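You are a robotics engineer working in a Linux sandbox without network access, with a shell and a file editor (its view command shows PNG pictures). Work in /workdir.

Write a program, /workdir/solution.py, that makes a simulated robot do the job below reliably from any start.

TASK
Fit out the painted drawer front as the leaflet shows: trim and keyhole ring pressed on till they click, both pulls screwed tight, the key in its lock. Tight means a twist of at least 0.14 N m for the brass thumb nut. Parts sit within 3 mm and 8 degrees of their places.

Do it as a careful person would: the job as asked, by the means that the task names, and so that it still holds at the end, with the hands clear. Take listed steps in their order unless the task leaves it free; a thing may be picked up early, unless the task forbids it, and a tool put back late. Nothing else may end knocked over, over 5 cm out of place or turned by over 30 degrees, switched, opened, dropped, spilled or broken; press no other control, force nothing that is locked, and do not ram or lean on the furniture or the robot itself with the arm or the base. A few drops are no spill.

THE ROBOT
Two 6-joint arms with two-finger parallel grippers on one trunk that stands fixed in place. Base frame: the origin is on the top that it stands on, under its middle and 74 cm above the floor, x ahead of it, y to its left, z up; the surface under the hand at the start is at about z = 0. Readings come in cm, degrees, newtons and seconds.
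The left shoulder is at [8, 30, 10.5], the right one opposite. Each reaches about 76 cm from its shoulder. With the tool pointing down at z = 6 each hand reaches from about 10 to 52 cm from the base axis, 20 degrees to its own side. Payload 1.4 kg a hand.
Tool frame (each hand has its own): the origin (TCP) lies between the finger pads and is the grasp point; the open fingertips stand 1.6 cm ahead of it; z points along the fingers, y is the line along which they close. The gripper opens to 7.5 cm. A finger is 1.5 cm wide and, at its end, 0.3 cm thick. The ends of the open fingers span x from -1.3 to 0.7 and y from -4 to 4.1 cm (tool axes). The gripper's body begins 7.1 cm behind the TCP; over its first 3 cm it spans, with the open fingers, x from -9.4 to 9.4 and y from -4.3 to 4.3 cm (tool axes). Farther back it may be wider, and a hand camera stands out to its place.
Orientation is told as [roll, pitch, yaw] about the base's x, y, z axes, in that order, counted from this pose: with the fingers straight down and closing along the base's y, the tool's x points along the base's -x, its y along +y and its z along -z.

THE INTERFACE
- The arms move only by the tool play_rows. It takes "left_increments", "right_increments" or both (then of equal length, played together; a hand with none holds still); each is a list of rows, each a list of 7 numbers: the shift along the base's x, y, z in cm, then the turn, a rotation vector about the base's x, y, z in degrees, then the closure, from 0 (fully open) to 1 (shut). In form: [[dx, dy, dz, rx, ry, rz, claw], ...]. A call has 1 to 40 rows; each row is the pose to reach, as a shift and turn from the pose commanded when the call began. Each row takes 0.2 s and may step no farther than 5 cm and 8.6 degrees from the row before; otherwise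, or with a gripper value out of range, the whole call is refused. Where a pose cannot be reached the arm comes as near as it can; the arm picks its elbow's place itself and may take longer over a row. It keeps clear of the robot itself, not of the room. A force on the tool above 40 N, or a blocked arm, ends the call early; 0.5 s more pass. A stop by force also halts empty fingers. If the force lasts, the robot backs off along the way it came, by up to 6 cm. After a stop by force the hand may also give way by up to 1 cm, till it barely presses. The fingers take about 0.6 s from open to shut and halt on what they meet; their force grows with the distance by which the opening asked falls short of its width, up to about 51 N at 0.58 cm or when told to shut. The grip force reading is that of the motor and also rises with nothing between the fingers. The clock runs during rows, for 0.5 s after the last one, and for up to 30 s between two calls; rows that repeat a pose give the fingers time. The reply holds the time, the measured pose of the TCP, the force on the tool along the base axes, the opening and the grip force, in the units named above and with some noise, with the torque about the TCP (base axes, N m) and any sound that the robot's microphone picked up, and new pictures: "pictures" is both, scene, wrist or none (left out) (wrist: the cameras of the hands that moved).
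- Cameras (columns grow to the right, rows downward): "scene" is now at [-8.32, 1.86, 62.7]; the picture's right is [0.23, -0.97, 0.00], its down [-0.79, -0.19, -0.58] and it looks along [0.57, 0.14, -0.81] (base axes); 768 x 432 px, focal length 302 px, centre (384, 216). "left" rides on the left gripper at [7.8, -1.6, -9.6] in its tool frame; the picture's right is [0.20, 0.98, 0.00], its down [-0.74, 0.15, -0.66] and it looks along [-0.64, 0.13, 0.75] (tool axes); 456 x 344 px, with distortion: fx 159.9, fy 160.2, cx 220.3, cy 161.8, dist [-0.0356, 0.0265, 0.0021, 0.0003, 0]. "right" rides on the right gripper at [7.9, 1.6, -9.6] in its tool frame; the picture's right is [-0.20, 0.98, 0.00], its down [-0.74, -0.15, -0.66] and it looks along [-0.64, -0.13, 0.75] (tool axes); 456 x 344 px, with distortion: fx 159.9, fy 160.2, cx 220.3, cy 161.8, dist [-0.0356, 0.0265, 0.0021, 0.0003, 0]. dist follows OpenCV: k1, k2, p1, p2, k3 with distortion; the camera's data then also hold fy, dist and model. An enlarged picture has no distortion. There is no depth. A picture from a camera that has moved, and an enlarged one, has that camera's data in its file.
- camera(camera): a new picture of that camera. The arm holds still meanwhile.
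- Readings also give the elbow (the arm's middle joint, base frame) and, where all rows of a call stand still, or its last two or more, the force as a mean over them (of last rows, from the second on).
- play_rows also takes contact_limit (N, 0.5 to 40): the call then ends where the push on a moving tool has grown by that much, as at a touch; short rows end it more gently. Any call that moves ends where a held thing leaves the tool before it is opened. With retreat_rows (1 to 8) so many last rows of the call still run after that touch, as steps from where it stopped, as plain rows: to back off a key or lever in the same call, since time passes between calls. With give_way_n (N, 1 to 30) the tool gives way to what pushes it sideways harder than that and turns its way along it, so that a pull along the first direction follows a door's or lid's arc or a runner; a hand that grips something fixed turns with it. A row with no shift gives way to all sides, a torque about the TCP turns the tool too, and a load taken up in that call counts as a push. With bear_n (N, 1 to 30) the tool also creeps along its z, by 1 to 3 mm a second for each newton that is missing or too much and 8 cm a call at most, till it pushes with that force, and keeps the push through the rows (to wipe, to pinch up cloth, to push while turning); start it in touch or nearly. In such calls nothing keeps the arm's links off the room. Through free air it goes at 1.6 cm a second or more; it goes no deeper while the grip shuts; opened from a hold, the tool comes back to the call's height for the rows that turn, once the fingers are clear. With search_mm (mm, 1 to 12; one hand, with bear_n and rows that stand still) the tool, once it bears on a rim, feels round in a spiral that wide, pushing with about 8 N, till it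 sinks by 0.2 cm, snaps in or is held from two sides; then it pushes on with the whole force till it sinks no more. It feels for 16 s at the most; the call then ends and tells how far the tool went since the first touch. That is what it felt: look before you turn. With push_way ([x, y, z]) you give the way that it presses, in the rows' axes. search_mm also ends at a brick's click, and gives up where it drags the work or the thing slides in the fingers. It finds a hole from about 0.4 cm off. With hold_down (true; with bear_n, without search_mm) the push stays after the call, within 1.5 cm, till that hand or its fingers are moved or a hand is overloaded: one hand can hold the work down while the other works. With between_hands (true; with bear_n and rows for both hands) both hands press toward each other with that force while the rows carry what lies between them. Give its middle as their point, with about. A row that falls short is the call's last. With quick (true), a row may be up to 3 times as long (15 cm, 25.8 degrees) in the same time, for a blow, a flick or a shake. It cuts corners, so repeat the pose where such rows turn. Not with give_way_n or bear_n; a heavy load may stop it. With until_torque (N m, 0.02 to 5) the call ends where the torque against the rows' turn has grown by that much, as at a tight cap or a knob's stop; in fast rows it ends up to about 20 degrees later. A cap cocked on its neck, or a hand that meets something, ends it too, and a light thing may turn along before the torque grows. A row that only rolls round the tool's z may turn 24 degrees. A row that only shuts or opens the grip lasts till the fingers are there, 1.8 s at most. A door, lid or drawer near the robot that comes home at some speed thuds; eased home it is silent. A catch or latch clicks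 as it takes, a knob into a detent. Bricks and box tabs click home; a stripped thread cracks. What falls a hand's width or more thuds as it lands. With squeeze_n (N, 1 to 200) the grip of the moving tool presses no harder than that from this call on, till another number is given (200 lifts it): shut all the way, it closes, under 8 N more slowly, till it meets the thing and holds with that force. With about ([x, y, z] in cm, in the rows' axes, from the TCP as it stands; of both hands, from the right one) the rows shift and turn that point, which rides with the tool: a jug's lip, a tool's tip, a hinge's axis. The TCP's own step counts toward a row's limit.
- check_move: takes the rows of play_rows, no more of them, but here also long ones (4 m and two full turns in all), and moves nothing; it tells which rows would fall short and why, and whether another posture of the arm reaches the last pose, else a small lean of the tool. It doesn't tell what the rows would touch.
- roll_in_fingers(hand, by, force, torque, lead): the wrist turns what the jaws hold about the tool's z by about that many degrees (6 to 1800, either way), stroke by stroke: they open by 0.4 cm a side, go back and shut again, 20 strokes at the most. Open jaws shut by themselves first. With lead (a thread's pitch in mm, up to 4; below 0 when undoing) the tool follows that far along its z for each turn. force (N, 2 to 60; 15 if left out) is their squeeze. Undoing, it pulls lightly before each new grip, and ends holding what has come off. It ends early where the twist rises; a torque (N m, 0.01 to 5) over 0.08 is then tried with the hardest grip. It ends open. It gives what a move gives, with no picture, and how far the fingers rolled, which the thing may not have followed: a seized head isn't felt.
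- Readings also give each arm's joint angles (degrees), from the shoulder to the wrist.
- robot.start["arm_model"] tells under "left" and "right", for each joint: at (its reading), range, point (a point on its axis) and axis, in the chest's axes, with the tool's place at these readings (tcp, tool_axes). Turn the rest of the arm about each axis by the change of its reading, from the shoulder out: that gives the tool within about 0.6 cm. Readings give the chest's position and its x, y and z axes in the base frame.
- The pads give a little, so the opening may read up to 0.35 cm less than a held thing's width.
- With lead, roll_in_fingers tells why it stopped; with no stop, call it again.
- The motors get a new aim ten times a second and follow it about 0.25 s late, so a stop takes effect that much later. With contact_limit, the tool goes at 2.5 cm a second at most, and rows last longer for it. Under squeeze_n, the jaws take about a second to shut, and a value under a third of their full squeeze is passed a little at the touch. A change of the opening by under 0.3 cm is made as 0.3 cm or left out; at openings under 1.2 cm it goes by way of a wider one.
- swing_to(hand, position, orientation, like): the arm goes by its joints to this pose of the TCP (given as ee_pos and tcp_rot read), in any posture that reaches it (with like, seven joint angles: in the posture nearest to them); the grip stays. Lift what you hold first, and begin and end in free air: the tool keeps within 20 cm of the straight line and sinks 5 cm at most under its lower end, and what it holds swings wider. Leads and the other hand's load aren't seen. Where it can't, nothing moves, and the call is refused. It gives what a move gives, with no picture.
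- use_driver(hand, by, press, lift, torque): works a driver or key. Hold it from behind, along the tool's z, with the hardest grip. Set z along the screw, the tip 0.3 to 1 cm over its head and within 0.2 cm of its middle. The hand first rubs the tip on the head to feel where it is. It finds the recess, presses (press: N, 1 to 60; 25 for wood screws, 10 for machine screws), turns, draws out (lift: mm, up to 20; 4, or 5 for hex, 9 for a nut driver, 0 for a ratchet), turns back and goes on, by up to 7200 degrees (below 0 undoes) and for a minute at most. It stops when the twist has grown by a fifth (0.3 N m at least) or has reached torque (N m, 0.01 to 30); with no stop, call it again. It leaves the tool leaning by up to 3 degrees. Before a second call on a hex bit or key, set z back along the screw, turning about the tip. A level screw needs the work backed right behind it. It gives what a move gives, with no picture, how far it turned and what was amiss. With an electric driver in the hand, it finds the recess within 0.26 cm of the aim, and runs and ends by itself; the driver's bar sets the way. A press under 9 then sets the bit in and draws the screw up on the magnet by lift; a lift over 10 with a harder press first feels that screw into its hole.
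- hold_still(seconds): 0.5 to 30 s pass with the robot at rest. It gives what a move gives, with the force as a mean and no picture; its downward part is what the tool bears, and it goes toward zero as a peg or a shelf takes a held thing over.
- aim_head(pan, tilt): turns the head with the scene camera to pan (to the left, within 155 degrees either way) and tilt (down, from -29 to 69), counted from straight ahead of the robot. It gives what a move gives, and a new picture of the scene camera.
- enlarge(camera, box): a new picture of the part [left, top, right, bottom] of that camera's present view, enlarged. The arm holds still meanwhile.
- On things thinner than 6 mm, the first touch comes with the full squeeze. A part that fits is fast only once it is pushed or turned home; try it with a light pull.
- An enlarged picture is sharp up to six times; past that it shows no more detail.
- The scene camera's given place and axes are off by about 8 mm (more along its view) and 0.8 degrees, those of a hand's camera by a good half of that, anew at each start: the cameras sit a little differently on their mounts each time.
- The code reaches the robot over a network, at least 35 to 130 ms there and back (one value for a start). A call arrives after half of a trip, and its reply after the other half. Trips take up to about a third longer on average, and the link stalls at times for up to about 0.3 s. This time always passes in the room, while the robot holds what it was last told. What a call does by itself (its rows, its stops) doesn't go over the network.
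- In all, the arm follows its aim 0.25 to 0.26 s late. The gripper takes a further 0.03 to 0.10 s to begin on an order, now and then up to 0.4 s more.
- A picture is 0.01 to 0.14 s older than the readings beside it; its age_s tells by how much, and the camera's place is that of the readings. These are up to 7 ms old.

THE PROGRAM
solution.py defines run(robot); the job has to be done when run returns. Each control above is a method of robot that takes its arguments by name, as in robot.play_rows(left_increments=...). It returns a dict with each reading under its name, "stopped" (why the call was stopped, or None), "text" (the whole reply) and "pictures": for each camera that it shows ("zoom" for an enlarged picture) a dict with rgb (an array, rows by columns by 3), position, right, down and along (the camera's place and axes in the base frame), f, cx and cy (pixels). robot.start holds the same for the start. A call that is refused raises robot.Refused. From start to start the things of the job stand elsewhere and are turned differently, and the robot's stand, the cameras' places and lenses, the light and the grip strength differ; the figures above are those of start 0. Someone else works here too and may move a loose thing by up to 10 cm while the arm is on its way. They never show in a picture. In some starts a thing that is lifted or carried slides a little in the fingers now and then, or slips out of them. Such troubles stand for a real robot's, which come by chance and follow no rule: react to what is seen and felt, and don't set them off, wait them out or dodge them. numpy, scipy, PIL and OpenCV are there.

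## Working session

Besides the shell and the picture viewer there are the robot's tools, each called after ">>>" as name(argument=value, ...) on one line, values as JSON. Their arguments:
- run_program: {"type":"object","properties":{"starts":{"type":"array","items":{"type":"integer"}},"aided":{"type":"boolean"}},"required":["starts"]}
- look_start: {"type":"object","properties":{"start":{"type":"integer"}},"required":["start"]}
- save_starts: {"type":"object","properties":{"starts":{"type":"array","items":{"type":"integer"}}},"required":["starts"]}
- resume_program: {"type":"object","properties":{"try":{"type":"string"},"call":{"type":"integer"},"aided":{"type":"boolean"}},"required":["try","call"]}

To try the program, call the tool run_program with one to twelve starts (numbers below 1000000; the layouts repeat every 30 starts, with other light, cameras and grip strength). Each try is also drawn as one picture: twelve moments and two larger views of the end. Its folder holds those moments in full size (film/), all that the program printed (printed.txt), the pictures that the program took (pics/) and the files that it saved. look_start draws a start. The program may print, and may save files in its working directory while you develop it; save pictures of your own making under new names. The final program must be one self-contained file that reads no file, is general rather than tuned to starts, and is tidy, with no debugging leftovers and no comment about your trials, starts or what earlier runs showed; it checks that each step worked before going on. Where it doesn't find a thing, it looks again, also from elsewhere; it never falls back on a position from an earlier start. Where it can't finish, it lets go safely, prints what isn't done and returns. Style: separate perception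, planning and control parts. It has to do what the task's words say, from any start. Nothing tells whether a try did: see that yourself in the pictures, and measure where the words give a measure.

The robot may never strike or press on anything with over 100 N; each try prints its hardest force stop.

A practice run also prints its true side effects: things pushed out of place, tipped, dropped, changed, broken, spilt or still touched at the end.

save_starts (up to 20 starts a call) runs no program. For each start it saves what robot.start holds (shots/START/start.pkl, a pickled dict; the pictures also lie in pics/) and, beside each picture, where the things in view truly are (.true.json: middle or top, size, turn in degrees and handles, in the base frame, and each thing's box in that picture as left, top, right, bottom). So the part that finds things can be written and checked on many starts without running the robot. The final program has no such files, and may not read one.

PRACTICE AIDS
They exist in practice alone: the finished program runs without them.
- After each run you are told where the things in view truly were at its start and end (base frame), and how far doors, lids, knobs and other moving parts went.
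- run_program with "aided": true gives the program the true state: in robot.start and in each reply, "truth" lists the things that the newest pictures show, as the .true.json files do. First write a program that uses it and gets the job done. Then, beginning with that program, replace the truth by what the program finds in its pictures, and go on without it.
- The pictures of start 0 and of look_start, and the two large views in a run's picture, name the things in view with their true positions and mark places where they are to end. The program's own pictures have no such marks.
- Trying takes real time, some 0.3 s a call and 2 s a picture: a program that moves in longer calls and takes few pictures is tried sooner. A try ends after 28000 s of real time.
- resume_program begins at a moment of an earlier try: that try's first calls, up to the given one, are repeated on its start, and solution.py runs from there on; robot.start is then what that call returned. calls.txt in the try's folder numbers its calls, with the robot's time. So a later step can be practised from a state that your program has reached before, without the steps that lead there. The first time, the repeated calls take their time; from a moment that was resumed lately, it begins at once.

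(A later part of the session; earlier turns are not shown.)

```bash
cd /workdir; cat src/p90*.py
```

```text
# ======================================================================================
# The job
# ======================================================================================

class Job:
    ATTEMPTS = 20
    SEARCH_PLACES = [np.array([x, s * y, SHEET_LEVEL]) for ring in
                     (((17, 41), (2, 42), (-12, 36), (15, 28)), ((21, 12), (0, 12), (-13, 12))) for s in SIGNS for x, y in ring]

    def __init__(self, robot):
        link = Link(robot)
        self.head, self.bench = Head(link), Bench()
        link.base = inverse(self.head.find_kit())
        left, right = Arm(link, "left"), Arm(link, "right")
        mast = (*apply(link.base, [(0, 0, 0), (-3, 0, 60)]), 3.0)
        self.hands = {arm.side: Hand(arm, self.bench, [mast, *other.linkage.limbs(PARKED)])
                      for arm, other in ((left, right), (right, left))}
        self.trouble = np.zeros(3)    # where the last setback happened
        self.earlier = None           # the head's view before the present kind of part was begun, and the parts fitted by then

    def use(self, side):
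        """Parks the other hand, and makes this one ready."""
        for other in self.hands.keys() - {side}:
            self.hands[other].park()
        if not self.hands[side].calibrated:
            self.hands[side].calibrate()
        return self.hands[side]

    # ---- finding parts

    def overview(self):
        """The head's view with the arms parked, and their bodies in it."""
        bodies = []
        for hand in self.hands.values():
            hand.park()
            bodies += [(limbs_shape(hand.arm.linkage.limbs(hand.arm.angles())), np.eye(4)), hand.arm.gripper()]
        wide, enlarged = self.head.overview(self.bench.scenery(), bodies)
        self.bench.leaflet = self.bench.leaflet or moved(leaflet_pieces(), find_leaflet(wide))
        return enlarged, bodies

    def memorise_board(self):
        with setback_noted():
            self.earlier = self.overview()[0], self.bench.fitted()

    def search_from_above(self):
        view, bodies = self.overview()
        known = list(self.bench.parts)
        self.bench.clutter = survey(self.bench, view, bodies, earlier=self.earlier).clutter()
        for part in set(self.bench.parts) - set(known):
            part.quality = min(part.quality, SURE_QUALITY - 0.01)

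    def search_near(self, place):
        ways = {side: hand.space().vantage(place[None], (0, 0, 12), range(-90, 91, 30)) for side, hand in self.hands.items()}
        side = min(ways, key=lambda side: ways[side][0] + self.hands[side].parked)
        if np.isfinite(ways[side][0]):
            hand = self.use(side)
            hand.arm.opening = OPEN_GAP
            hand.hover(ways[side][1])
            hand.look()
            hand.search()

    def searches(self):
        """Ways to look for a part: with the head, then with a hand, first near where one has gone missing."""
        for _ in range(3):
            yield self.search_from_above
            for place in sorted(self.SEARCH_PLACES, key=lambda place: np.linalg.norm(place - self.trouble)):
                yield functools.partial(self.search_near, place)
            yield self.bench.expect_key

    def take_stock(self):
        """Looks round once, until all the parts are well seen, so that no hand comes down on one."""
        with setback_noted():
            self.search_from_above()
        for place in [part.middle() for part in self.bench.loose() if part.quality < 0.6] + self.SEARCH_PLACES:
            if not self.bench.knows_all(0.6):
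                with setback_noted():
                    self.search_near(place)

    def find(self, kind, searches):
        """The loose part to take next: one that is in the way on the board, else the one that was seen best."""
        while not self.bench.loose(kind):
            search = next(searches, None)
            if search is None:
                raise Unfinished(f"no {kind.name} is to be found")
            search()
        return max(self.bench.loose(kind), key=lambda part: part.quality + within(part.middle(), BOARD_OUTLINE))

    # ---- fitting parts

    def plan(self, part):
        part.pose = self.bench.relief([part]).unsunk(part.kind.shape, part.pose)
        seats = self.bench.seats_under(part) or self.bench.free_seats(part.kind)
        others = [other.pose for other in self.bench.loose(part.kind) if other is not part]
        tools = {side: hand.arm.pose() for side, hand in self.hands.items()}
        for caution in (0, 1.5, 5, 10, 20, 20, 20, 20, 20):
            spaces = {side: hand.space([part], caution) for side, hand in self.hands.items()}
            planner = MovePlanner(part.kind, seats, spaces)
            move = planner.roll_over(part.pose) if part.has_fallen_over() else planner.best(part.pose, others, tools)
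            if planner.is_blocked(move):
                move = planner.drag(rolled(part.pose, -roll_of(part.pose) * part.has_fallen_over())) or move
            if np.isinf(move.cost):
                break
            if not self.use(move.side).is_kept_from(move):
                return move
        self.bench.refute(part)
        raise Setback(f"the {part.kind.name} can't be taken where it lies")

    def approach(self, part):
        """Brings a hand over the part until a close look bears out the plan; gives the part as seen, and the plan."""
        move = self.plan(part)
        if part.kind is LONG_MOULDING:
            self.use(move.side).examine_end(part)
            move = self.plan(part)
        for looks_left in (3, 2, 1, 0):
            hand = self.use(move.side)
            hand.arm.opening = move.width + part.kind.play
            hand.hover(move.tool(), 5)
            if looks_left:
                part = hand.examine(part)
                before, move = move, self.plan(part)
                if move.resembles(before):
                    break
        return part, move

    def carry(self, part):
        """Takes the part to a seat, or to a stop on its way there; tells whether it is fitted."""
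        part, move = self.approach(part)
        hand = self.hands[move.side]
        if not move.width or part.has_fallen_over():
            (hand.tip_over if move.width else hand.drag)(part, move)
            self.search_from_above()
            return False
        if move.seat is None:
            hand.take(part, move)
            hand.put_down(move.goal)
            return False
        fitter = (NutTurner if part.kind.fixing == "screw" else Fitter)(hand, part, move)
        if self.bench.seats_under(part):
            fitter.take_over()
        else:
            hand.take(part, move)
            fitter.put_on()
        fitter.finish()
        part.pose, part.seat, hand.arm.link.clicked = fitter.goal, move.seat, False
        return True

    def recover(self):
        """Frees the hands after a setback, and looks there for any part that has gone missing."""
        for hand in self.hands.values():
            if not hand.parked:
                hand.unlucky.append(hand.arm.pose())
                self.trouble = hand.arm.pose()[:3, 3] * [1, 1, 0]
                hand.back_off()
        if not self.bench.knows_all():
            self.search_near(self.trouble)
        if not self.bench.knows_all():
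            self.search_from_above()

    def fit_one(self, kind):
        searches, upset = self.searches(), False
        for hand in self.hands.values():
            hand.unlucky = []
        for _ in range(self.ATTEMPTS):
            with setback_noted():
                was_upset, upset = upset, True
                if was_upset:
                    self.recover()
                if self.carry(self.find(kind, searches)):
                    return
                upset = False
        raise Unfinished(f"a {kind.name} couldn't be fitted")

    def withdraw(self):
        for hand in [*self.hands.values()] * 3:
            with setback_noted():
                if not hand.parked and (hand.held or hand.arm.pose()[2, 3] < 5):
                    hand.back_off()
                hand.park()

    def run(self):
        try:
            self.take_stock()
            for kind in LEAFLET_ORDER:
                if kind in METAL_PARTS:
                    self.memorise_board()
                while self.bench.free_seats(kind):
                    self.fit_one(kind)
            print("The drawer front is fitted out.")
        except Unfinished as reason:
            missing = [f"{len(self.bench.free_seats(kind))} x {kind.name}" for kind in LEAFLET_ORDER if self.bench.free_seats(kind)]
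            print(f"Stopped, as {reason}. Not fitted: {', '.join(missing)}.")
        self.withdraw()


def run(robot):
    try:
        job = Job(robot)
    except Setback as reason:
        print(f"Nothing is fitted, as {reason}.")
    else:
        job.run()
```

```bash
cd /workdir; cat src/p80*.py
```

```text
# ======================================================================================
# Control: taking, placing and fastening parts, watched by the hand's camera
# ======================================================================================

class Hand:
    """One arm as it looks at parts, takes them and leaves them."""

    def __init__(self, arm, bench, others):
        self.arm, self.bench, self.others = arm, bench, others
        self.parked = self.calibrated = False
        self.barred = []          # the poses from which the robot's own care has kept the tool
        self.unlucky = []         # those in which it has had a setback with the present part
        self.blind_looks = 0      # how many looks in a row haven't made out the kit
        self.held = None          # the part in the fingers
        self.grip = None          # its pose in the tool's frame
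        self.first_grip = None    # the same, when it was taken or had last slid
        self.width = None
        self.refuge = None        # where it can be put down again
        self.committed = False    # whether it may be fast on the board, so that it must not be lifted

    def space(self, without=(), caution=0.0):
        shunned = [(pose, np.inf) for pose in self.barred] + [(pose, 3.0) for pose in self.unlucky]
        return Workspace(self.arm.errors, self.others, shunned, self.bench.relief(without), self.bench.clutter, caution)

    def is_kept_from(self, move):
        """Whether the robot's own care would keep the hand from either end of the carry."""
        tools = np.array([move.tool(), move.goal @ move.grasp])
        rooms = self.space().room_to_robot(tools, self.arm.errors.angles_for(tools))
        barred = [tool for tool in tools[rooms < Workspace.AMPLE_ROOM] if self.arm.is_kept_from(tool, move.width + 1.4)]
        self.barred += barred
        return bool(barred)

    def held_pose(self):
        return self.arm.pose() @ self.grip

    def tool_for(self, pose, height=0.0):
        """Where the tool is when the part that it holds is that high above the pose."""
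        return raised(pose, height) @ inverse(self.grip)

    # ---- moving about

    def travel(self, angles):
        if np.isnan(angles).any():
            raise Setback("a place is out of reach")
        load = both_fingers(max(self.arm.opening, self.arm.gap()))
        if self.held:
            load = np.vstack([load, apply(self.grip, self.held.kind.shape.skin)])
        self.parked = False
        self.arm.swing(self.space().route(self.arm.angles(), angles, load))

    def hover(self, tool, height=0.0):
        self.travel(self.space().lifted(self.arm.errors.angles_for(tool), tool[2, 3] + height))

    def park(self):
        if not self.parked:
            self.travel(PARKED)
            self.parked = True

    # ---- looking

    def look(self, points=None):
        """Takes a wide picture and a close one of the points, and finds the tool's pose by them."""
        views = [self.arm.view()]
        if points is not None:
            distances = np.linalg.norm((points - self.arm.pose()[:3, 3])[:, :2], axis=1)
            views.append(self.arm.view(points[distances < max(7, distances.min() + 3)]))
        carried = [(self.held.kind.shape, self.held_pose())] if self.held else []
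        located = self.arm.locate(views, self.bench.scenery(), [*carried, self.arm.gripper()])
        self.blind_looks = 0 if located else self.blind_looks + 1
        return views

    def calibrate(self):
        """Finds where the camera sits, with the fingers over the bright board."""
        side = np.sign(self.arm.linkage.points[0, 1])
        for x, y in ((3, 14), (3, 6), (0, 18)):
            self.arm.opening = OPEN_GAP
            self.hover(self.space().vantage(np.array([(x, side * y, 0)]), (0, 0, 9), (0, 20, -20))[1])
            self.calibrated = self.arm.calibrate(self.bench.scenery()) or self.calibrated
            self.look()
            if self.calibrated and not self.blind_looks:
                return
        raise Setback(f"the {self.arm.side} hand's camera doesn't make out the fingers and the board")

    def search(self, doubted=()):
        survey(self.bench, self.arm.detailed_view(), [self.arm.gripper()], doubted)

    def measure(self, part):
        """The part as a close picture shows it, and the finder for that picture."""
        view = self.look(part.outline())[-1]
        finder = Finder(view, self.bench.scenery([part]), self.bench.relief([part]), [self.arm.gripper()])
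        seen = finder.refitted(part)
        seen.pose = nearest_turn(seen.pose, part.kind.symmetry, part.pose)
        return seen, finder

    def examine(self, part):
        """The loose part as it looks from close by; if it isn't as expected, it is sought round about."""
        seen, finder = self.measure(part)
        too_long, faint = part.kind is LONG_MOULDING, part.kind in (RING, NUT) and is_astray(part.kind, seen.pose)
        if faint and not seen.is_sure():
            seen = finder.tumbled(part)
        likely = seen.quality > 0.55 and (too_long or self.bench.seats_under(seen)) or seen.quality > 0.45 and faint
        if seen.is_sure() or likely or seen.quality > 0.35 and in_holder(part.kind, seen.pose):
            part.pose, part.quality = seen.pose, seen.quality
            return part
        known, found = list(self.bench.parts), []
        if not too_long:
            survey(self.bench, finder.view, [self.arm.gripper()], [part])
            found = [other for other in self.bench.loose(part.kind) if other not in known]
            if all(other.quality < 0.5 for other in found):
                self.search(found)
                found = [other for other in self.bench.loose(part.kind) if other not in known]
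        best = max(found, key=lambda other: other.quality, default=part)
        if not found or best.quality < 0.5 - 0.07 * self.bench.doubts(best):
            self.bench.refute(best)
            raise Setback(f"the {part.kind.name} isn't where it was seen")
        return best

    def examine_end(self, part):
        """Looks at an end of a long moulding, as its middle doesn't tell where it lies lengthwise."""
        cost, tool = self.space().vantage(apply(part.pose, at_height(mirrored(19), 1)), (0, 0, 7), range(-90, 91, 30))
        if np.isfinite(cost):
            self.arm.opening = OPEN_GAP
            self.hover(tool)
            self.examine(part)

    def watch(self, goal=None):
        """Measures anew where the tool is and how the part sits in it; tells whether the pictures show that clearly."""
        if not self.grips():
            raise Setback(f"the {self.held.kind.name} has left the fingers")
        shape = self.held.kind.shape
        views = self.look(np.vstack([apply(pose, shape.skin) for pose in (self.held_pose(), goal) if pose is not None]))
        best = steady = self.fit_grip(views, self.first_grip, 0.3, 1)
        for looseness, tries, needless in ((1, 5, 0.8), (2.5, 10, 0.45)):
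            slid = self.fit_grip(views, self.grip, looseness, tries) if best.match < needless else best
            best = slid if slid.outdoes(best) else best
        if best.match > 0.45:
            self.grip = inverse(self.arm.pose()) @ best.pose
            self.first_grip = self.first_grip if best is steady else self.grip
        return best.match > 0.45

    def fit_grip(self, views, grip, looseness, tries):
        tool = self.arm.pose()
        slides = spread(np.array([0.3, 0.1, 0.3]), np.array([1.5, 5, 1.5]), tool[:3, :3], tool[:3, :3] @ (PAD - grip[:3, 3]))
        width = (0.15 + 0.35 * looseness) * views[-1].scale(apply(tool, PAD))
        return fit_shape(views, self.held.kind.shape, tool @ grip, looseness ** 2 * slides, width,
                         [(self.bench.scenery(), np.eye(4))], [self.arm.gripper()], enough=0.75, tries=tries)

    # ---- taking and leaving

    def grips(self):
        return max(0.6 * self.width, self.width - 0.42) < self.arm.gap() < self.width + 0.25

    def take(self, part, move):
        arm = self.arm
        part.pose, arm.opening = move.source, move.width + part.kind.play
        arm.glide(raised(move.tool(), 1.8))
        seen, _ = self.measure(part)
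        if seen.quality < (SURE_QUALITY if self.blind_looks else LEAST_QUALITY):
            raise Setback(f"the {part.kind.name} has moved")
        if seen.quality > 0.8 * part.quality:
            part.pose = move.source = seen.pose
        if np.linalg.norm(arm.step_to(move.tool())[:2]) > 0.3:
            arm.glide(raised(move.tool(), 1.8))
        self.width, is_thin = move.width, np.ptp(part.outline()[:, 2]) < 0.8
        if not arm.close_round(raised(move.tool(), -0.3 * is_thin)) or not self.grips():
            self.bench.refute(part)
            raise Setback(f"the fingers have missed the {part.kind.name}")
        self.bench.forget(part)
        self.held, self.committed, arm.link.clicked = part, False, False
        self.refuge = shifted(part.pose, BESIDE_HOLDER * in_holder(part.kind, part.pose))
        self.grip = self.first_grip = pinched(inverse(arm.pose()) @ part.pose, move.grasp)
        arm.rise(3.5)
        self.watch()

    def drag(self, part, move):
        """Draws the shut fingers along on the part, which is then to be looked for anew."""
        self.arm.opening = 0
        self.arm.glide(raised(move.tool(), 1.8))
        self.look(part.outline())
        self.arm.glide(raised(move.tool(), 0.3), 0.3, 0.15)
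        self.bench.forget(part)
        self.arm.press(12)
        self.arm.follow(np.linspace(move.tool(), move.goal @ move.grasp, 20))
        self.arm.relieve()
        self.arm.rise(3.5)

    def let_go(self, pose, opening=None):
        """Opens the fingers; the part is then taken to lie loose in this pose."""
        self.arm.relieve()
        self.arm.set_gap(opening or self.width + self.held.kind.release)
        self.held.pose, self.held.quality = pose, 1.0
        self.bench.parts.append(self.held)
        self.held = None

    def lower(self, goal):
        self.arm.glide(self.tool_for(goal, 0.5), 0.3, 0.2)
        self.arm.shift(self.arm.step_to(self.tool_for(goal)), 0.1)

    def put_down(self, goal):
        self.hover(self.tool_for(goal), 3)
        self.watch(goal)
        self.lower(goal)
        self.let_go(toppled(self.held.kind, goal))
        self.arm.rise(3.5)

    def tip_over(self, part, move):
        """Lets a moulding go aslant and draws the fingers back from it; it is then to be looked for anew."""
        self.take(part, move)
        self.hover(self.tool_for(move.goal), 3)
        self.look()
        self.lower(raised(move.goal, -0.35))
        self.let_go(move.goal, self.arm.gap() + (0.45 if move.goal[2, 2] > 0 else 1.6))
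        self.bench.forget(part)
        self.arm.shift(np.r_[-2.5 * unit(self.arm.pose()[:3, 2] * [1, 1, 0]), 0, 0, 0], 0.1, free=True)
        self.arm.rise(3.5)

    def back_off(self):
        """Frees the hand after a setback. What it holds goes back where it came from, unless it may be fast on the board."""
        self.arm.relieve()
        refuge, self.refuge = self.refuge, None
        gripping = self.held and self.arm.gap() > 0.4 * self.width
        if gripping and refuge is not None and not self.committed:
            self.arm.rise(2.5)
            self.width = self.arm.gap()
            self.put_down(refuge)
            return
        if self.held and (gripping or self.committed):
            self.let_go(self.held_pose())
        else:
            self.held = None
            self.arm.set_gap(min(self.arm.gap() + 1, OPEN_GAP))
        self.arm.rise(np.clip(9 - self.arm.pose()[2, 3], 0, 4))


class Fitter:
    """Puts a part on its pegs, studs or barrel, presses it home if it needs that, and checks that it sits there."""
    FIRST_PRESS = {"click": 31, "insert": 16, "lay": 0}
    LATER_PRESS = 34
    AIMS = [aim for radius in (0.09, -0.17) for aim in np.vstack([np.zeros((2, 3)), at_height(circle(radius, count=4), 0)])]

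    def __init__(self, hand, part, move):
        self.hand, self.arm, self.part, self.kind = hand, hand.arm, part, part.kind
        self.move, self.goal = move, move.goal

    def offsets(self):
        return self.kind.hole_offsets(self.hand.held_pose(), self.goal)

    def align(self, aim=np.zeros(3)):
        """Holds the part's holes just above their pegs, studs or barrel, or that far aside."""
        for tolerance in (0.07, 0.07, 0.08, 0.09, 0.1, 0.12, 0.14, 0.2):
            self.arm.alight(self.hand.tool_for(shifted(self.goal, aim), self.kind.entry + 0.35))
            clear = self.hand.watch(self.goal) or tolerance > 0.1
            if clear and not self.hand.blind_looks and np.linalg.norm((self.offsets() - aim)[:, :2], axis=1).max() < tolerance:
                return
        raise Setback(f"the {self.kind.name} can't be lined up with its place")

    def sink(self, depth):
        """Lowers the part straight down, to that depth below where it first meets its pegs, studs or barrel."""
        self.hand.committed = True
        self.arm.rise(self.kind.entry - depth - self.offsets()[:, 2].mean(), 0.08, free=False)

    def lift_off(self):
        self.arm.relieve()
        self.hand.committed = False
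        self.arm.rise(max(self.kind.entry + 0.8 - self.offsets()[:, 2].min(), 0))

    def engaged(self):
        if self.arm.link.clicked:
            return True
        self.hand.watch(self.goal)
        aside, height = np.linalg.norm(self.offsets()[:, :2], axis=1).max(), self.offsets()[:, 2].max()
        return aside < 0.55 and height < self.kind.entry - min(0.6, self.kind.entry / 2)

    def heed_touch(self):
        """A part that bears on a rim but seems to be above it is farther from the camera than it was thought to be."""
        hand, excess = self.hand, self.offsets()[:, 2].min() - self.kind.entry
        if excess > 0.05:
            ray = hand.held_pose()[:3, 3] - (self.arm.pose() @ self.arm.mount)[:3, 3]
            hand.grip = hand.first_grip = inverse(self.arm.pose()) @ shifted(hand.held_pose(), -excess * ray / ray[2])

    def engage(self):
        """Brings the part's holes onto their pegs, studs or barrel."""
        for aim in self.AIMS[:None if self.kind in (RING, KEY) else 4]:
            self.align(aim)
            self.sink(0.6)
            self.arm.wriggle(0.6)
            if self.engaged():
                return
            self.heed_touch()
            self.lift_off()
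        raise Setback(f"the {self.kind.name} doesn't go on")

    def put_on(self):
        hand, arm, kind = self.hand, self.arm, self.kind
        hand.hover(hand.tool_for(self.goal), kind.entry + 2)
        hand.watch(self.goal)
        self.engage()
        if kind.fixing != "click":
            arm.rise(min(0, kind.drop - self.offsets()[:, 2].mean() - arm.strain()[2]), 0.1, free=False)
        arm.press(self.FIRST_PRESS[kind.fixing])
        hand.let_go(self.goal)
        arm.rise(3.5)

    def take_over(self):
        """Goes on with a part that has been left on its pegs, studs or barrel."""
        self.part.pose = self.move.source
        self.goal = nearest_turn(self.goal, self.kind.symmetry, self.part.pose)
        if self.kind is KEY:
            self.press_again()

    def press_again(self):
        """Presses on the part's top with the fingertips or, where that is narrow, takes hold of it to press."""
        arm, width, tool = self.arm, self.move.width, self.part.pose @ self.move.grasp
        if self.kind.fixing == "click":
            arm.opening = 0.58 * width
            arm.glide(raised(tool, self.part.outline()[:, 2].max() + 0.5 - apply(tool, FINGER_SAMPLES)[:, 2].min()), 0.3, 0.12)
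        else:
            arm.glide(raised(tool, 1.8))
            self.hand.width = width
            if not arm.close_round(tool) or not self.hand.grips():
                self.hand.bench.refute(self.part)
                raise Setback(f"the fingers have missed the {self.kind.name}")
        arm.press(self.LATER_PRESS)
        arm.relieve()
        if self.kind.fixing != "click":
            arm.set_gap(width + self.kind.release)
        arm.rise(3)

    def finish(self):
        for presses_left in (2, 1, 0):
            seen, _ = self.hand.measure(self.part)
            on_seat = seen.quality > 0.45 and self.kind.is_on(seen.pose, self.goal)
            if self.arm.link.clicked and (on_seat or not seen.is_sure()):
                return
            if seen.quality > LEAST_QUALITY:
                self.part.pose = seen.pose
            if not on_seat:
                break
            down = self.kind.hole_offsets(seen.pose, self.goal)[:, 2].mean() < 0.25
            if down and (self.kind.fixing != "click" or not presses_left):
                return
            if presses_left:
                self.press_again()
        raise Setback(f"the {self.kind.name} doesn't sit in its place")


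class NutTurner(Fitter):
    """Screws a nut onto a stud, stroke by stroke, and tightens it."""
    RETURN_GAP, SQUEEZE = 3.4, 0.3
    FIRM, TIGHT = 0.08, 0.19

    def __init__(self, hand, part, move):
        super().__init__(hand, part, move)
        self.centre = self.goal[:3, 3]
        self.start, self.span = hand.space().stroke(self.tool_at(NUT.entry), self.centre)
        self.idle = 0.05    # what the joints' friction reads as while the nut runs freely

    def tool_at(self, height, axes=FINGERS_DOWN):
        """The tool round a nut that is that high above its seat, clear of the plate's boss."""
        return make_pose(axes, self.centre + Z_AXIS * (max(height + 0.3, 0.45) + 0.4) - axes @ PAD)

    def tool_round_nut(self):
        return self.tool_at(self.part.pose[2, 3] - self.centre[2], self.start[:3, :3])

    def arc(self, tool, first, last, stride):
        """The tool's poses from one clockwise turn about the stud to another."""
        turns = np.linspace(first, last, int(np.ceil(abs(last - first) / stride)) + 1)[:38]
        return [turned_about(tool, self.centre, -turn) for turn in turns]

    def go_back(self):
        """Opens the fingers and brings them to the start of the stroke."""
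        turn = (yaw_of(self.start) - yaw_of(self.arm.pose()) + 40) % 360 - 40
        self.arm.set_gap(self.RETURN_GAP)
        self.arm.roll(self.arc(self.tool_round_nut(), turn, 0, 24), self.RETURN_GAP, quick=True, free=True)

    def put_on(self):
        """Turns the nut on the stud's end under a light push. One that has taken its thread can't stray aside."""
        hand, arm = self.hand, self.arm
        for _ in range(3):
            tool, span = hand.space().stroke(hand.tool_for(self.goal, NUT.entry), self.centre)
            self.goal = raised(tool @ hand.grip, -NUT.entry)
            hand.hover(tool, 2)
            hand.watch(self.goal)
            self.align()
            self.sink(0.55)
            arm.follow(self.arc(arm.pose(), 0, span, 8))
            self.idle = np.clip(arm.twist(), 0.02, 0.13)
            if not hand.watch(self.goal) or hand.blind_looks or np.linalg.norm(self.offsets()[0, :2]) < 0.35:
                hand.let_go(raised(self.move.seat, NUT.drop))
                self.go_back()
                return
            self.lift_off()
        raise Setback("the thumb nut doesn't take its thread")

    def take_over(self):
        self.arm.opening = self.RETURN_GAP
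        self.hand.hover(self.tool_round_nut(), 3)
        self.height()
        self.arm.glide(raised(self.tool_round_nut(), 1.8))
        if not self.arm.descend(self.tool_round_nut()):
            raise Setback("the fingers have come down on the thumb nut")

    def height(self):
        """How high the nut still stands above its seat."""
        views = self.hand.look(self.part.outline())
        fit = fit_shape(views, NUT.shape, self.part.pose, spread(np.array([0.03, 0.03, 0.2]), 0.3), 14,
                        [(self.hand.bench.scenery([self.part]), np.eye(4))], [self.arm.gripper()], enough=0.6, tries=4)
        if fit.match < 0.35 or self.hand.blind_looks > 1:
            raise Setback("the thumb nut isn't seen on its stud")
        height = fit.pose[2, 3] - self.centre[2]
        self.part.pose = raised(self.move.seat, height)
        return height

    def run_down(self):
        """Makes quick strokes with a light grip until the nut is nearly down or sinks no more."""
        heights = [self.height()]
        while np.mean(heights[-2:]) > 0.14 and (len(heights) < 4 or heights[-4] - heights[-1] > 0.05):
            self.arm.roll(self.arc(self.tool_round_nut(), 0, self.span, 18), self.move.width - self.SQUEEZE, quick=True)
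            self.go_back()
            heights.append(self.height())

    def tighten(self):
        """Makes a stroke with the full grip and a light push, a little at a time; tells whether the nut has become tight."""
        tool = self.tool_round_nut()
        self.arm.roll([tool], self.RETURN_GAP, free=True)
        self.arm.set_gap(0)
        self.arm.rise(-0.3, free=False)
        turn, twists = 0, [0]
        while turn < self.span and sum(twist > self.FIRM for twist in twists) < 10:
            stride = min(8 if twists[-1] > self.FIRM else 16, self.span - turn)
            self.arm.follow(self.arc(tool, turn, turn + stride, 8))
            turn += stride
            twists.append(self.arm.twist() - self.idle)
            if min(twists[-2:]) > self.TIGHT or twists[-1] > self.TIGHT + 0.08:
                return True
        return False

    def finish(self):
        self.run_down()
        strokes_when_down = 0
        for _ in range(24):
            if self.tighten():
                break
            self.go_back()
            strokes_when_down += self.height() < 0.06
            if strokes_when_down * self.span > 900:
                print("A thumb nut slips in the fingers before it is felt to be tight.")
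                break
        self.arm.relieve()
        self.arm.set_gap(self.RETURN_GAP)
        self.arm.rise(3.5)
        if self.height() > 0.15:
            raise Setback("the thumb nut has stuck on its way down")
```

```bash
cd /workdir; cat src/p60*.py
```

```text
# ======================================================================================
# Planning: clearance, routes and grasps
# ======================================================================================

def finger_samples():
    """Points on the faces of the finger on the +y side, with the jaws shut."""
    sections = np.array([FINGER_TIP, FINGER_WAIST, FINGER_ROOT])
    sections[0, :, 2] = FINGERTIP
    sections = np.vstack([np.linspace(sections[0], sections[1], 8), np.linspace(sections[1], sections[2], 4)[1:]])
    return np.vstack([np.linspace(section[:2], section[2:], 5).reshape(-1, 3) for section in sections])


def housing_samples():
    """Points on the gripper's carriages, its motors and its camera."""
    def grid(*ranges):
        return np.array(list(itertools.product(*(np.linspace(*r) for r in ranges))))
    motors = np.vstack([at_height(circle(3.2, (-4.4, 0), 8), z) for z in (-11, -15, -19)])
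    return np.vstack([grid((-8, 0.7, 5), (-5.5, 5.5, 7), (-7, -7, 1)), grid((2, 9.4, 5), (-3, 3, 4), (-11, -8.2, 2)), motors])


FINGER_SAMPLES, HOUSING_SAMPLES = finger_samples(), housing_samples()
PAD, CAMERA_PLACE = np.array([-0.05, 0, FINGERTIP - 0.4]), np.array([7.9, 0, -9.0])


def both_fingers(gap):
    finger = FINGER_SAMPLES + [0, gap / 2, 0]
    return np.vstack([finger, finger * [1, -1, 1]])


def tool_axes(yaw, lean=0.0):
    """The fingers turned about z from straight down, and leaning about the line along which they close."""
    return rotation(yaw * Z_AXIS) @ rotation(lean * Y_AXIS) @ FINGERS_DOWN


def distance_to_segment(points, start, end):
    run = end - start
    share = np.clip(((points - start) * run).sum(axis=-1) / (run * run).sum(axis=-1), 0, 1)
    return np.linalg.norm(points - start - share[..., None] * run, axis=-1)


def shortfall(room, wanted, scale):
    return np.clip((wanted - room) / scale, 0, 1)


class Workspace:
    """Where one arm can hold its gripper, given the rest of the robot and the things on the table.

    The rest of the robot is a list of limbs (start, end, radius); caution is the price of each centimetre nearer to it.
    `shunned` lists (pose, price) pairs: poses much like these cost that much more.
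    """
    HOVER, AMPLE_ROOM = 3.0, 7.0

    def __init__(self, errors, others, shunned, relief, clutter, caution):
        self.errors, self.linkage, self.others, self.shunned = errors, errors.linkage, others, shunned
        self.relief, self.clutter, self.caution = relief, clutter, caution

    def room_to_robot(self, poses, angles):
        points = carry_points(poses, np.vstack([HOUSING_SAMPLES[::2], both_fingers(4)[::40]]))
        shoulders, elbows = (joint[..., None, :] for joint in self.linkage.upper_arms(angles))
        limbs = [(shoulders, elbows, LIMB_RADIUS), self.linkage.limbs(self.linkage.rest)[0], *self.others]
        return np.min([distance_to_segment(points, start, end).min(axis=-1) - radius for start, end, radius in limbs], axis=0)

    def costs(self, poses, gap):
        """How ill each pose suits the tool with that opening; infinite where it can't be taken."""
        costs = np.full(len(poses), np.inf)
        upright = np.flatnonzero(poses[:, 2, 2] < -0.45)
        angles = self.errors.angles_for(poses[upright])
        above = self.errors.angles_for(raised(poses[upright], self.HOVER))
        slack = np.minimum(self.linkage.slack(angles), self.linkage.slack(above) + 2)
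        reachable = np.flatnonzero(slack > 0)
        for some in np.array_split(reachable, len(reachable) // 500 + 1):
            costs[upright[some]] = self.prices(poses[upright[some]], angles[some], gap) + shortfall(slack[some], 6, 6)
        return costs

    def prices(self, poses, angles, gap):
        fingers, housing = carry_points(poses, both_fingers(gap)), carry_points(poses, HOUSING_SAMPLES)
        finger_room, housing_room = self.relief.clearance(fingers), self.relief.clearance(housing, 1.05)
        robot_room = self.room_to_robot(poses, angles)
        lean = np.degrees(np.arccos(np.clip(-poses[:, 2, 2], -1, 1)))
        camera_elevation = np.degrees(np.arcsin(poses[:, 2, :3] @ unit(CAMERA_PLACE - PAD)))
        prices = (15 * shortfall(finger_room, 0.1, 0.1) + 30 * shortfall(finger_room, 0, 0.6)
                  + 3 * shortfall(self.relief.clearance(fingers, 0.15), 0.1, 0.1)
                  + shortfall(self.relief.clearance(fingers, 0.45), 0.1, 0.3)
                  + 10 * shortfall(housing_room, 1.2, 0.8) + 10 * shortfall(robot_room, 2.5, 2)
                  + self.caution * np.maximum(self.AMPLE_ROOM - robot_room, 0)
                  + 8 * shortfall(self.clutter.clearance(housing, 1.05), 1.5, 3) + 8 * shortfall(camera_elevation, 22, 15)
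                  + (lean / 20) ** 2 + 20 * np.abs(poses[:, 2, 1]) + 0.3 * (angles[:, 5] / 100) ** 2)
        for pose, price in self.shunned:
            apart = housing[:, ::9] - apply(pose, HOUSING_SAMPLES[::9])
            alike = np.linalg.norm(apart * [1, 1, np.isinf(price)], axis=2).mean(axis=1) < 4
            prices[alike & (np.isfinite(price) | (robot_room < self.AMPLE_ROOM))] += price
        return np.where((housing_room > 0) & (robot_room > 0), prices, np.inf)

    def vantage(self, places, aim, yaws):
        """The cost and the pose of the best way to have one of the places at the point `aim` of the tool's frame."""
        axes = [tool_axes(yaw, lean) for yaw in yaws for lean in range(-40, 41, 10)]
        poses = np.array([make_pose(turn, place - turn @ aim) for place in places for turn in axes])
        costs = self.costs(poses, OPEN_GAP) + np.repeat(0.1 * np.arange(len(places)), len(axes))
        return costs.min(), poses[costs.argmin()]

    def stroke(self, tool, centre):
        """The first pose and the angle of the longest clockwise turn that the tool can make about an upright axis."""
        poses = np.array([turned_about(tool, centre, -turn) for turn in range(0, 720, 6)])
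        angles = self.errors.angles_for(poses)
        free = (self.linkage.slack(angles) > 0) & (self.room_to_robot(poses, angles) > 2)
        longest = max(np.split(poses, np.flatnonzero(~free)), key=len)
        return longest[min(1, len(longest) - 1)], 6 * max(len(longest) - 2, 0)

    def lifted(self, angles, level):
        """The angles with the tool raised to the level, leaning outward as far as its reach demands."""
        pose = self.errors.true_pose(angles)
        if pose[2, 3] >= level:
            return angles
        hinge = self.linkage.chain(angles)[2][1]
        poses = np.array([nudged(pose, np.r_[0, 0, level - pose[2, 3], -lean * hinge]) for lean in range(0, 45, 3)])
        options = self.errors.angles_for(poses)
        slack = self.linkage.slack(options)
        if slack.max() < -2:
            return angles - [0, 1.2 * (level - pose[2, 3]), 0, 0, 0, 0]
        return options[np.argmax(np.minimum(slack, 0))]

    def route(self, start, goal, load):
        """Sets of angles that lead up, across and down to the goal; the load is points that ride with the tool."""
        options = []
        for level in (-2, 2, 4, 6, 8, 10, 13, 16, 20):
            nodes = [self.lifted(start, level), self.lifted(goal, level)]
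            poses = np.array([self.errors.true_pose(angles) for angles in np.linspace(*nodes, 24)])
            points = carry_points(poses, np.vstack([HOUSING_SAMPLES, load]))
            rooms = self.clutter.clearance(points, 1.05)
            wanted = min(1.5, rooms[0], rooms[-1])
            options.append((max(0, 1.5 - self.relief.clearance(points, 1.5).min()) + 0.3 * (wanted - min(wanted, rooms.min())), nodes))
            if options[-1][0] == 0:
                break
        return min(options, key=lambda option: option[0])[1] + [goal]


@dataclass
class Move:
    """One carry: a hand takes a part that lies at the source, with the grasp, and brings it to the goal."""
    side: str
    source: np.ndarray
    grasp: np.ndarray    # the tool's pose in the part's frame
    aside: float         # the open fingers come down this far off it, to keep clear of what is beside the part
    width: float         # none for a drag with the shut fingers
    goal: np.ndarray
    seat: np.ndarray     # None where the goal is only a stop for a new grasp
    cost: float

    def tool(self):
        return self.source @ self.grasp @ flat_pose(0, self.aside, 0)

    def resembles(self, other):
        step = step_between(self.tool(), other.tool())
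        return self.side == other.side and np.linalg.norm(step[:3]) < 1.2 and np.linalg.norm(step[3:]) < 17


def grasps_of(kind):
    """The tool's poses in the part's frame, the part's width between the fingers in each, and what each costs."""
    leans = np.arange(-172.5, 181, 7.5) if any(kind.stops) else np.arange(-45, 46, 7.5)
    grasps = []
    for point, yaws, width, cost in kind.pinches:
        for yaw, lean in itertools.product(yaws, leans):
            axes = tool_axes(yaw, lean)
            pose = make_pose(axes, point - axes @ PAD)
            if abs(lean) <= 45:
                pose = raised(pose, max(0, kind.floor - apply(pose, FINGER_SAMPLES)[:, 2].min()))
            hiding = 8 * shortfall(np.degrees(np.arccos(unit(apply(pose, CAMERA_PLACE))[2])), kind.sight, 10)
            grasps += [(pose @ flat_pose(0, 0, bite), width, cost + price + hiding) for bite, price in kind.bites]
    return map(np.array, zip(*grasps))


def roll_of(pose):
    """How far a moulding is turned about its length."""
    return np.degrees(np.arctan2(-pose[2, 0], pose[2, 2]))


def rolled(pose, angle):
    axes, middle = rotation(angle * Y_AXIS), 0.67 * Z_AXIS
    return pose @ make_pose(axes, middle - axes @ middle)


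def toppled(kind, pose):
    """How a part comes to rest that is let go in this pose: it falls flat if it leans only a little."""
    if abs(pose[2, 2]) < np.cos(np.radians(kind.rights + 1)):
        return pose
    flat = make_pose(turn_onto(pose[:3, 2], np.sign(pose[2, 2]) * Z_AXIS) @ pose[:3, :3], pose[:3, 3])
    lowest = [apply(either, kind.shape.points)[:, 2].min() for either in (pose, flat)]
    return raised(flat, lowest[0] - lowest[1] - 0.1)


def pinched(grip, grasp):
    """The part's pose in the tool's frame, once the closing fingers have centred it and squared it up."""
    squared = make_pose(turn_onto(grip[:3, :3] @ grasp[:3, 1], Y_AXIS), PAD) @ shifted(grip, -PAD)
    return shifted(squared, -Y_AXIS * (squared @ grasp)[1, 3])


class MovePlanner:
    """Plans how a part gets to a seat: in one carry or, where no grasp suits both ends, by way of stops."""
    STOP_COST, DIRECT_ENOUGH = 7.0, 9.0
    TIPPING, SPILLING, SPILL_HEIGHT = 60, 48, 2.6

    def __init__(self, kind, seats, spaces):
        self.kind, self.spaces, self.relief = kind, spaces, next(iter(spaces.values())).relief
        self.grasps, self.widths, self.grasp_costs = grasps_of(kind)
        self.seats = [seat for seat in seats for _ in range(kind.symmetry)]
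        self.goals = np.vstack([turns_of(seat, kind.symmetry) for seat in seats])
        self.seating = self.table(raised(self.goals, kind.drop), kind.release)
        if kind.fixing == "screw":
            self.seating += np.where(self.grasps[:, 2, 2] < -0.999, 0, np.inf)
            for table, space in zip(self.seating, spaces.values()):
                spans = np.array([space.stroke(seat @ make_pose(FINGERS_DOWN, 2 * Z_AXIS), seat[:3, 3])[1] for seat in seats])
                table += np.repeat(np.where(spans > 90, 1000 / (spans + 1) - 4, np.inf), kind.symmetry)[:, None]
        unavoidable = (self.seating + self.grasp_costs).min(axis=(0, 2)).reshape(len(seats), -1).min(axis=1)
        self.seating -= np.repeat(np.nan_to_num(unavoidable, posinf=0), kind.symmetry)[:, None]

    def table(self, poses, play, aside=0.0):
        """The cost for each arm of holding the part in each of the poses with each grasp."""
        costs = np.empty((len(self.spaces), len(poses), len(self.grasps)))
        for width in np.unique(self.widths):
            some = self.widths == width
            tools = (poses[:, None] @ self.grasps[some] @ flat_pose(0, aside, 0)).reshape(-1, 4, 4)
            for table, space in zip(costs, self.spaces.values()):
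                table[:, some] = space.costs(tools, width + play).reshape(len(poses), -1)
        return costs

    def taking(self, pose, aside=0.0):
        return self.table(turns_of(pose, self.kind.spins), self.kind.play, aside) + self.grasp_costs + 3 * bool(aside)

    def spots(self):
        """Free places in easy reach of the one arm, of the other and of both."""
        spaces = list(self.spaces.values())
        spots = self.relief.flat_spots(min(self.kind.shape.radius, 2) + 1.8)
        spots = spots[spaces[0].clutter.height(spots, 6.0) == TABLE_LEVEL] if len(spots) else spots
        reaches = np.array([np.linalg.norm(spots[:, :2] - space.linkage.points[0, :2], axis=1) for space in spaces])
        chosen = []
        for misfit in (*np.abs(reaches - 33), *[reaches.max(axis=0) + np.maximum(36 - reaches.min(axis=0), 0)] * 2):
            apart = [spot for spot in spots[np.argsort(misfit)] if all(np.linalg.norm(spot - other) > 7 for other in chosen)]
            chosen += apart[:1]
        return chosen

    def lying(self, spot, yaw, tilt):
        axes, shape = rotation(yaw * Z_AXIS) @ rotation(tilt * Y_AXIS), self.kind.shape
        middle = axes @ (shape.low + shape.high) / 2
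        return make_pose(axes, spot - [middle[0], middle[1], (shape.points @ axes[2]).min() - 0.1])

    def ways_to_stop(self):
        """Poses in which the part may come to rest, each with the poses in which to let it go."""
        kind, yaws = self.kind, range(0, 360, 30)
        for spot, tilt in itertools.product(self.spots(), kind.stops):
            if tilt % 180 == 0 and kind.spins > 1:
                tilts = tilt + np.arange(-kind.rights, kind.rights + 1, 7.5)
                yield self.lying(spot, 0, tilt), np.array([self.lying(spot, *turn) for turn in itertools.product(yaws, tilts)])
            else:
                for pose in (self.lying(spot, yaw, tilt) for yaw in yaws):
                    if np.ptp(self.relief.height(apply(pose, kind.shape.skin), 0.6)) < 0.05:
                        yield pose, turns_of(pose, min(kind.symmetry, 2))

    def stopping(self):
        """Poses in which to let go on the way, and for each arm and grasp the cost of that and of all that follows."""
        stops = list(self.ways_to_stop())
        if not stops:
            return self.goals[:0], self.seating[:, :0]
        taking = np.array([self.taking(rest).min(axis=1) for rest, _ in stops])
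        releases = np.vstack([poses for _, poses in stops])
        stop_of = np.repeat(np.arange(len(stops)), [len(poses) for _, poses in stops])
        topples = np.radians([abs(tilt_of(pose) - tilt_of(rest)) for rest, poses in stops for pose in poses])
        leaving = self.table(releases, self.kind.release) + self.STOP_COST + topples[:, None]
        onward = self.seating.min(axis=1)
        for _ in range(3):
            costs = leaving + (taking + onward).min(axis=(1, 2))[stop_of, None]
            onward = np.minimum(onward, costs.min(axis=1))
        return releases, costs

    def detours(self, pose, others):
        """For each goal, how much longer the ways of this part and of the others of its kind then become."""
        ways = np.linalg.norm(np.array([pose, *others])[:, None, :3, 3] - self.goals[::self.kind.symmetry, :3, 3], axis=2)
        rests = [np.delete(ways[1:], seat, axis=1) for seat in range(ways.shape[1])]
        totals = ways[0] + [rest[linear_sum_assignment(rest)].sum() for rest in rests]
        return np.repeat(totals - totals.min(), self.kind.symmetry)

    def best(self, pose, others, hands):
        """The first carry of the best way from this pose.

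        `others` are the poses of the other loose parts of the kind; `hands` tells by side where the tools are now.
        """
        spun, asides = turns_of(pose, self.kind.spins), [0.0]
        taking = self.taking(pose)
        if taking.min() > self.DIRECT_ENOUGH / 3:
            asides += [s * (self.kind.play / 2 - 0.22) for s in SIGNS]
            taking = np.hstack([taking, *(self.taking(pose, aside) for aside in asides[1:])])
        sources = np.tile(spun, (len(asides), 1, 1))
        for costs, side in zip(taking, self.spaces):
            changes = sources[:, None] @ self.grasps - hands[side]
            ways = np.linalg.norm(changes[..., :2, 3], axis=2)
            costs += 0.25 * np.linalg.norm(changes[..., :3, :3], axis=(2, 3)) + 0.02 * ways + 0.4 * np.minimum(ways, 2.5)
        swing = np.linalg.norm((self.goals - pose)[:, :3, 1], axis=1) * max(self.kind.shape.radius - 5, 0)
        goals, leaving = self.goals, self.seating + (0.5 * swing + 0.08 * self.detours(pose, others))[:, None]
        if (taking.min(axis=1) + leaving.min(axis=1)).min() > self.DIRECT_ENOUGH:
            goals, leaving = np.vstack([goals, self.stopping[0]]), np.hstack([leaving, self.stopping[1]])
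        totals = taking.min(axis=1) + leaving.min(axis=1)
        arm, grasp = np.unravel_index(totals.argmin(), totals.shape)
        source, goal = taking[arm, :, grasp].argmin(), leaving[arm, :, grasp].argmin()
        return Move(list(self.spaces)[arm], sources[source], self.grasps[grasp], asides[source // len(spun)], self.widths[grasp],
                    goals[goal], self.seats[goal] if goal < len(self.seats) else None, totals.min())

    def is_blocked(self, move):
        """Whether the fingers would come down on something else than their places beside the part."""
        return np.isinf(move.cost) or self.relief.clearance(apply(move.tool(), both_fingers(move.width + self.kind.play))) < -0.35

    def drag(self, pose):
        """The best way to draw a part to where it is easier to take, with the shut fingers on its leading end; or none."""
        skin = apply(pose, self.kind.shape.skin)
        ways = [way for length in (4, 9, 14) for way in at_height(circle(length, count=24), 0)
                if np.ptp(self.relief.height(skin + np.linspace(0.1, 1, 15)[:, None, None] * way)) < 0.1]
        if not ways:
            return None
        way = min(ways, key=lambda way: self.taking(shifted(pose, way)).min() + 0.1 * np.linalg.norm(way))
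        end = max(apply(pose, [pinch[0] for pinch in self.kind.pinches]), key=way.dot)
        top = np.r_[end[:2], skin[np.linalg.norm(skin - end, axis=1) < 2, 2].max()]
        turns = itertools.starmap(tool_axes, itertools.product(range(0, 360, 15), range(-30, 31, 10)))
        tools = np.array([make_pose(axes, top - FINGERTIP * axes[:, 2]) for axes in turns])
        costs = np.array([space.costs(tools, 0) + space.costs(shifted(tools, way), 0) for space in self.spaces.values()])
        arm, tool = np.unravel_index(costs.argmin(), costs.shape)
        return Move(list(self.spaces)[arm], pose, inverse(pose) @ tools[tool], 0, 0, shifted(pose, way), None, costs.min())

    def beds(self, roll, count):
        """Some poses in which a moulding lies so rolled on level ground, with room to fall over."""
        spots, clutter = self.relief.flat_spots(1.2), next(iter(self.spaces.values())).clutter
        strip = np.array(list(itertools.product((-1.2, 0, 1.2), np.linspace(-1, 1, 41) * self.kind.shape.high[1], [0])))
        beds = []
        for yaw in range(0, 360, 30):
            covered = spots[:, None] + strip @ rotation(-yaw * Z_AXIS)
            level = (self.relief.height(covered, 0.6) == spots[:, 2:]) & (self.relief.height(covered) == spots[:, 2:])
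            free = level & (clutter.height(covered, 1.05) == TABLE_LEVEL) & within(covered, rectangle(17, 45, (5, 0)))
            beds += [(spot, yaw) for spot in spots[free.all(axis=1)]]
        return [self.lying(*bed, roll) for bed in beds[::len(beds) // count + 1]]

    def roll_over(self, pose):
        """The best way to turn a fallen moulding onto another face.

        One on its side is set down on an edge, past its balance. One on its beads would only fall back from there;
        it is let roll off the fingers just above the ground.
        """
        roll = 90 * round(roll_of(pose) / 90)
        if abs(roll) == 180:
            beds = [shifted(bed, self.SPILL_HEIGHT * Z_AXIS - 3 * bed[:3, 2] * [1, 1, 0]) for bed in self.beds(roll + self.SPILLING, 240)]
            beds += [bed @ flat_pose(0, 0, 0, 180) for bed in beds]
        else:
            beds = [bed for s in SIGNS for bed in self.beds(roll + s * self.TIPPING, 120)]
        goals = np.array(beds or [raised(pose, 100)])
        swing = np.linalg.norm((goals - pose)[:, :3, 1], axis=1) * (self.kind.shape.radius - 3)
        further = np.abs([roll_of(goal) for goal in goals])
        leaving = self.table(rolled(goals, -roll), 0.4) + (0.5 * swing + further)[:, None]
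        totals = self.taking(rolled(pose, -roll)) + leaving
        arm, goal, grasp = np.unravel_index(totals.argmin(), totals.shape)
        return Move(list(self.spaces)[arm], pose, rolled(np.eye(4), -roll) @ self.grasps[grasp], 0, self.widths[grasp],
                    goals[goal], None, totals.min())
```

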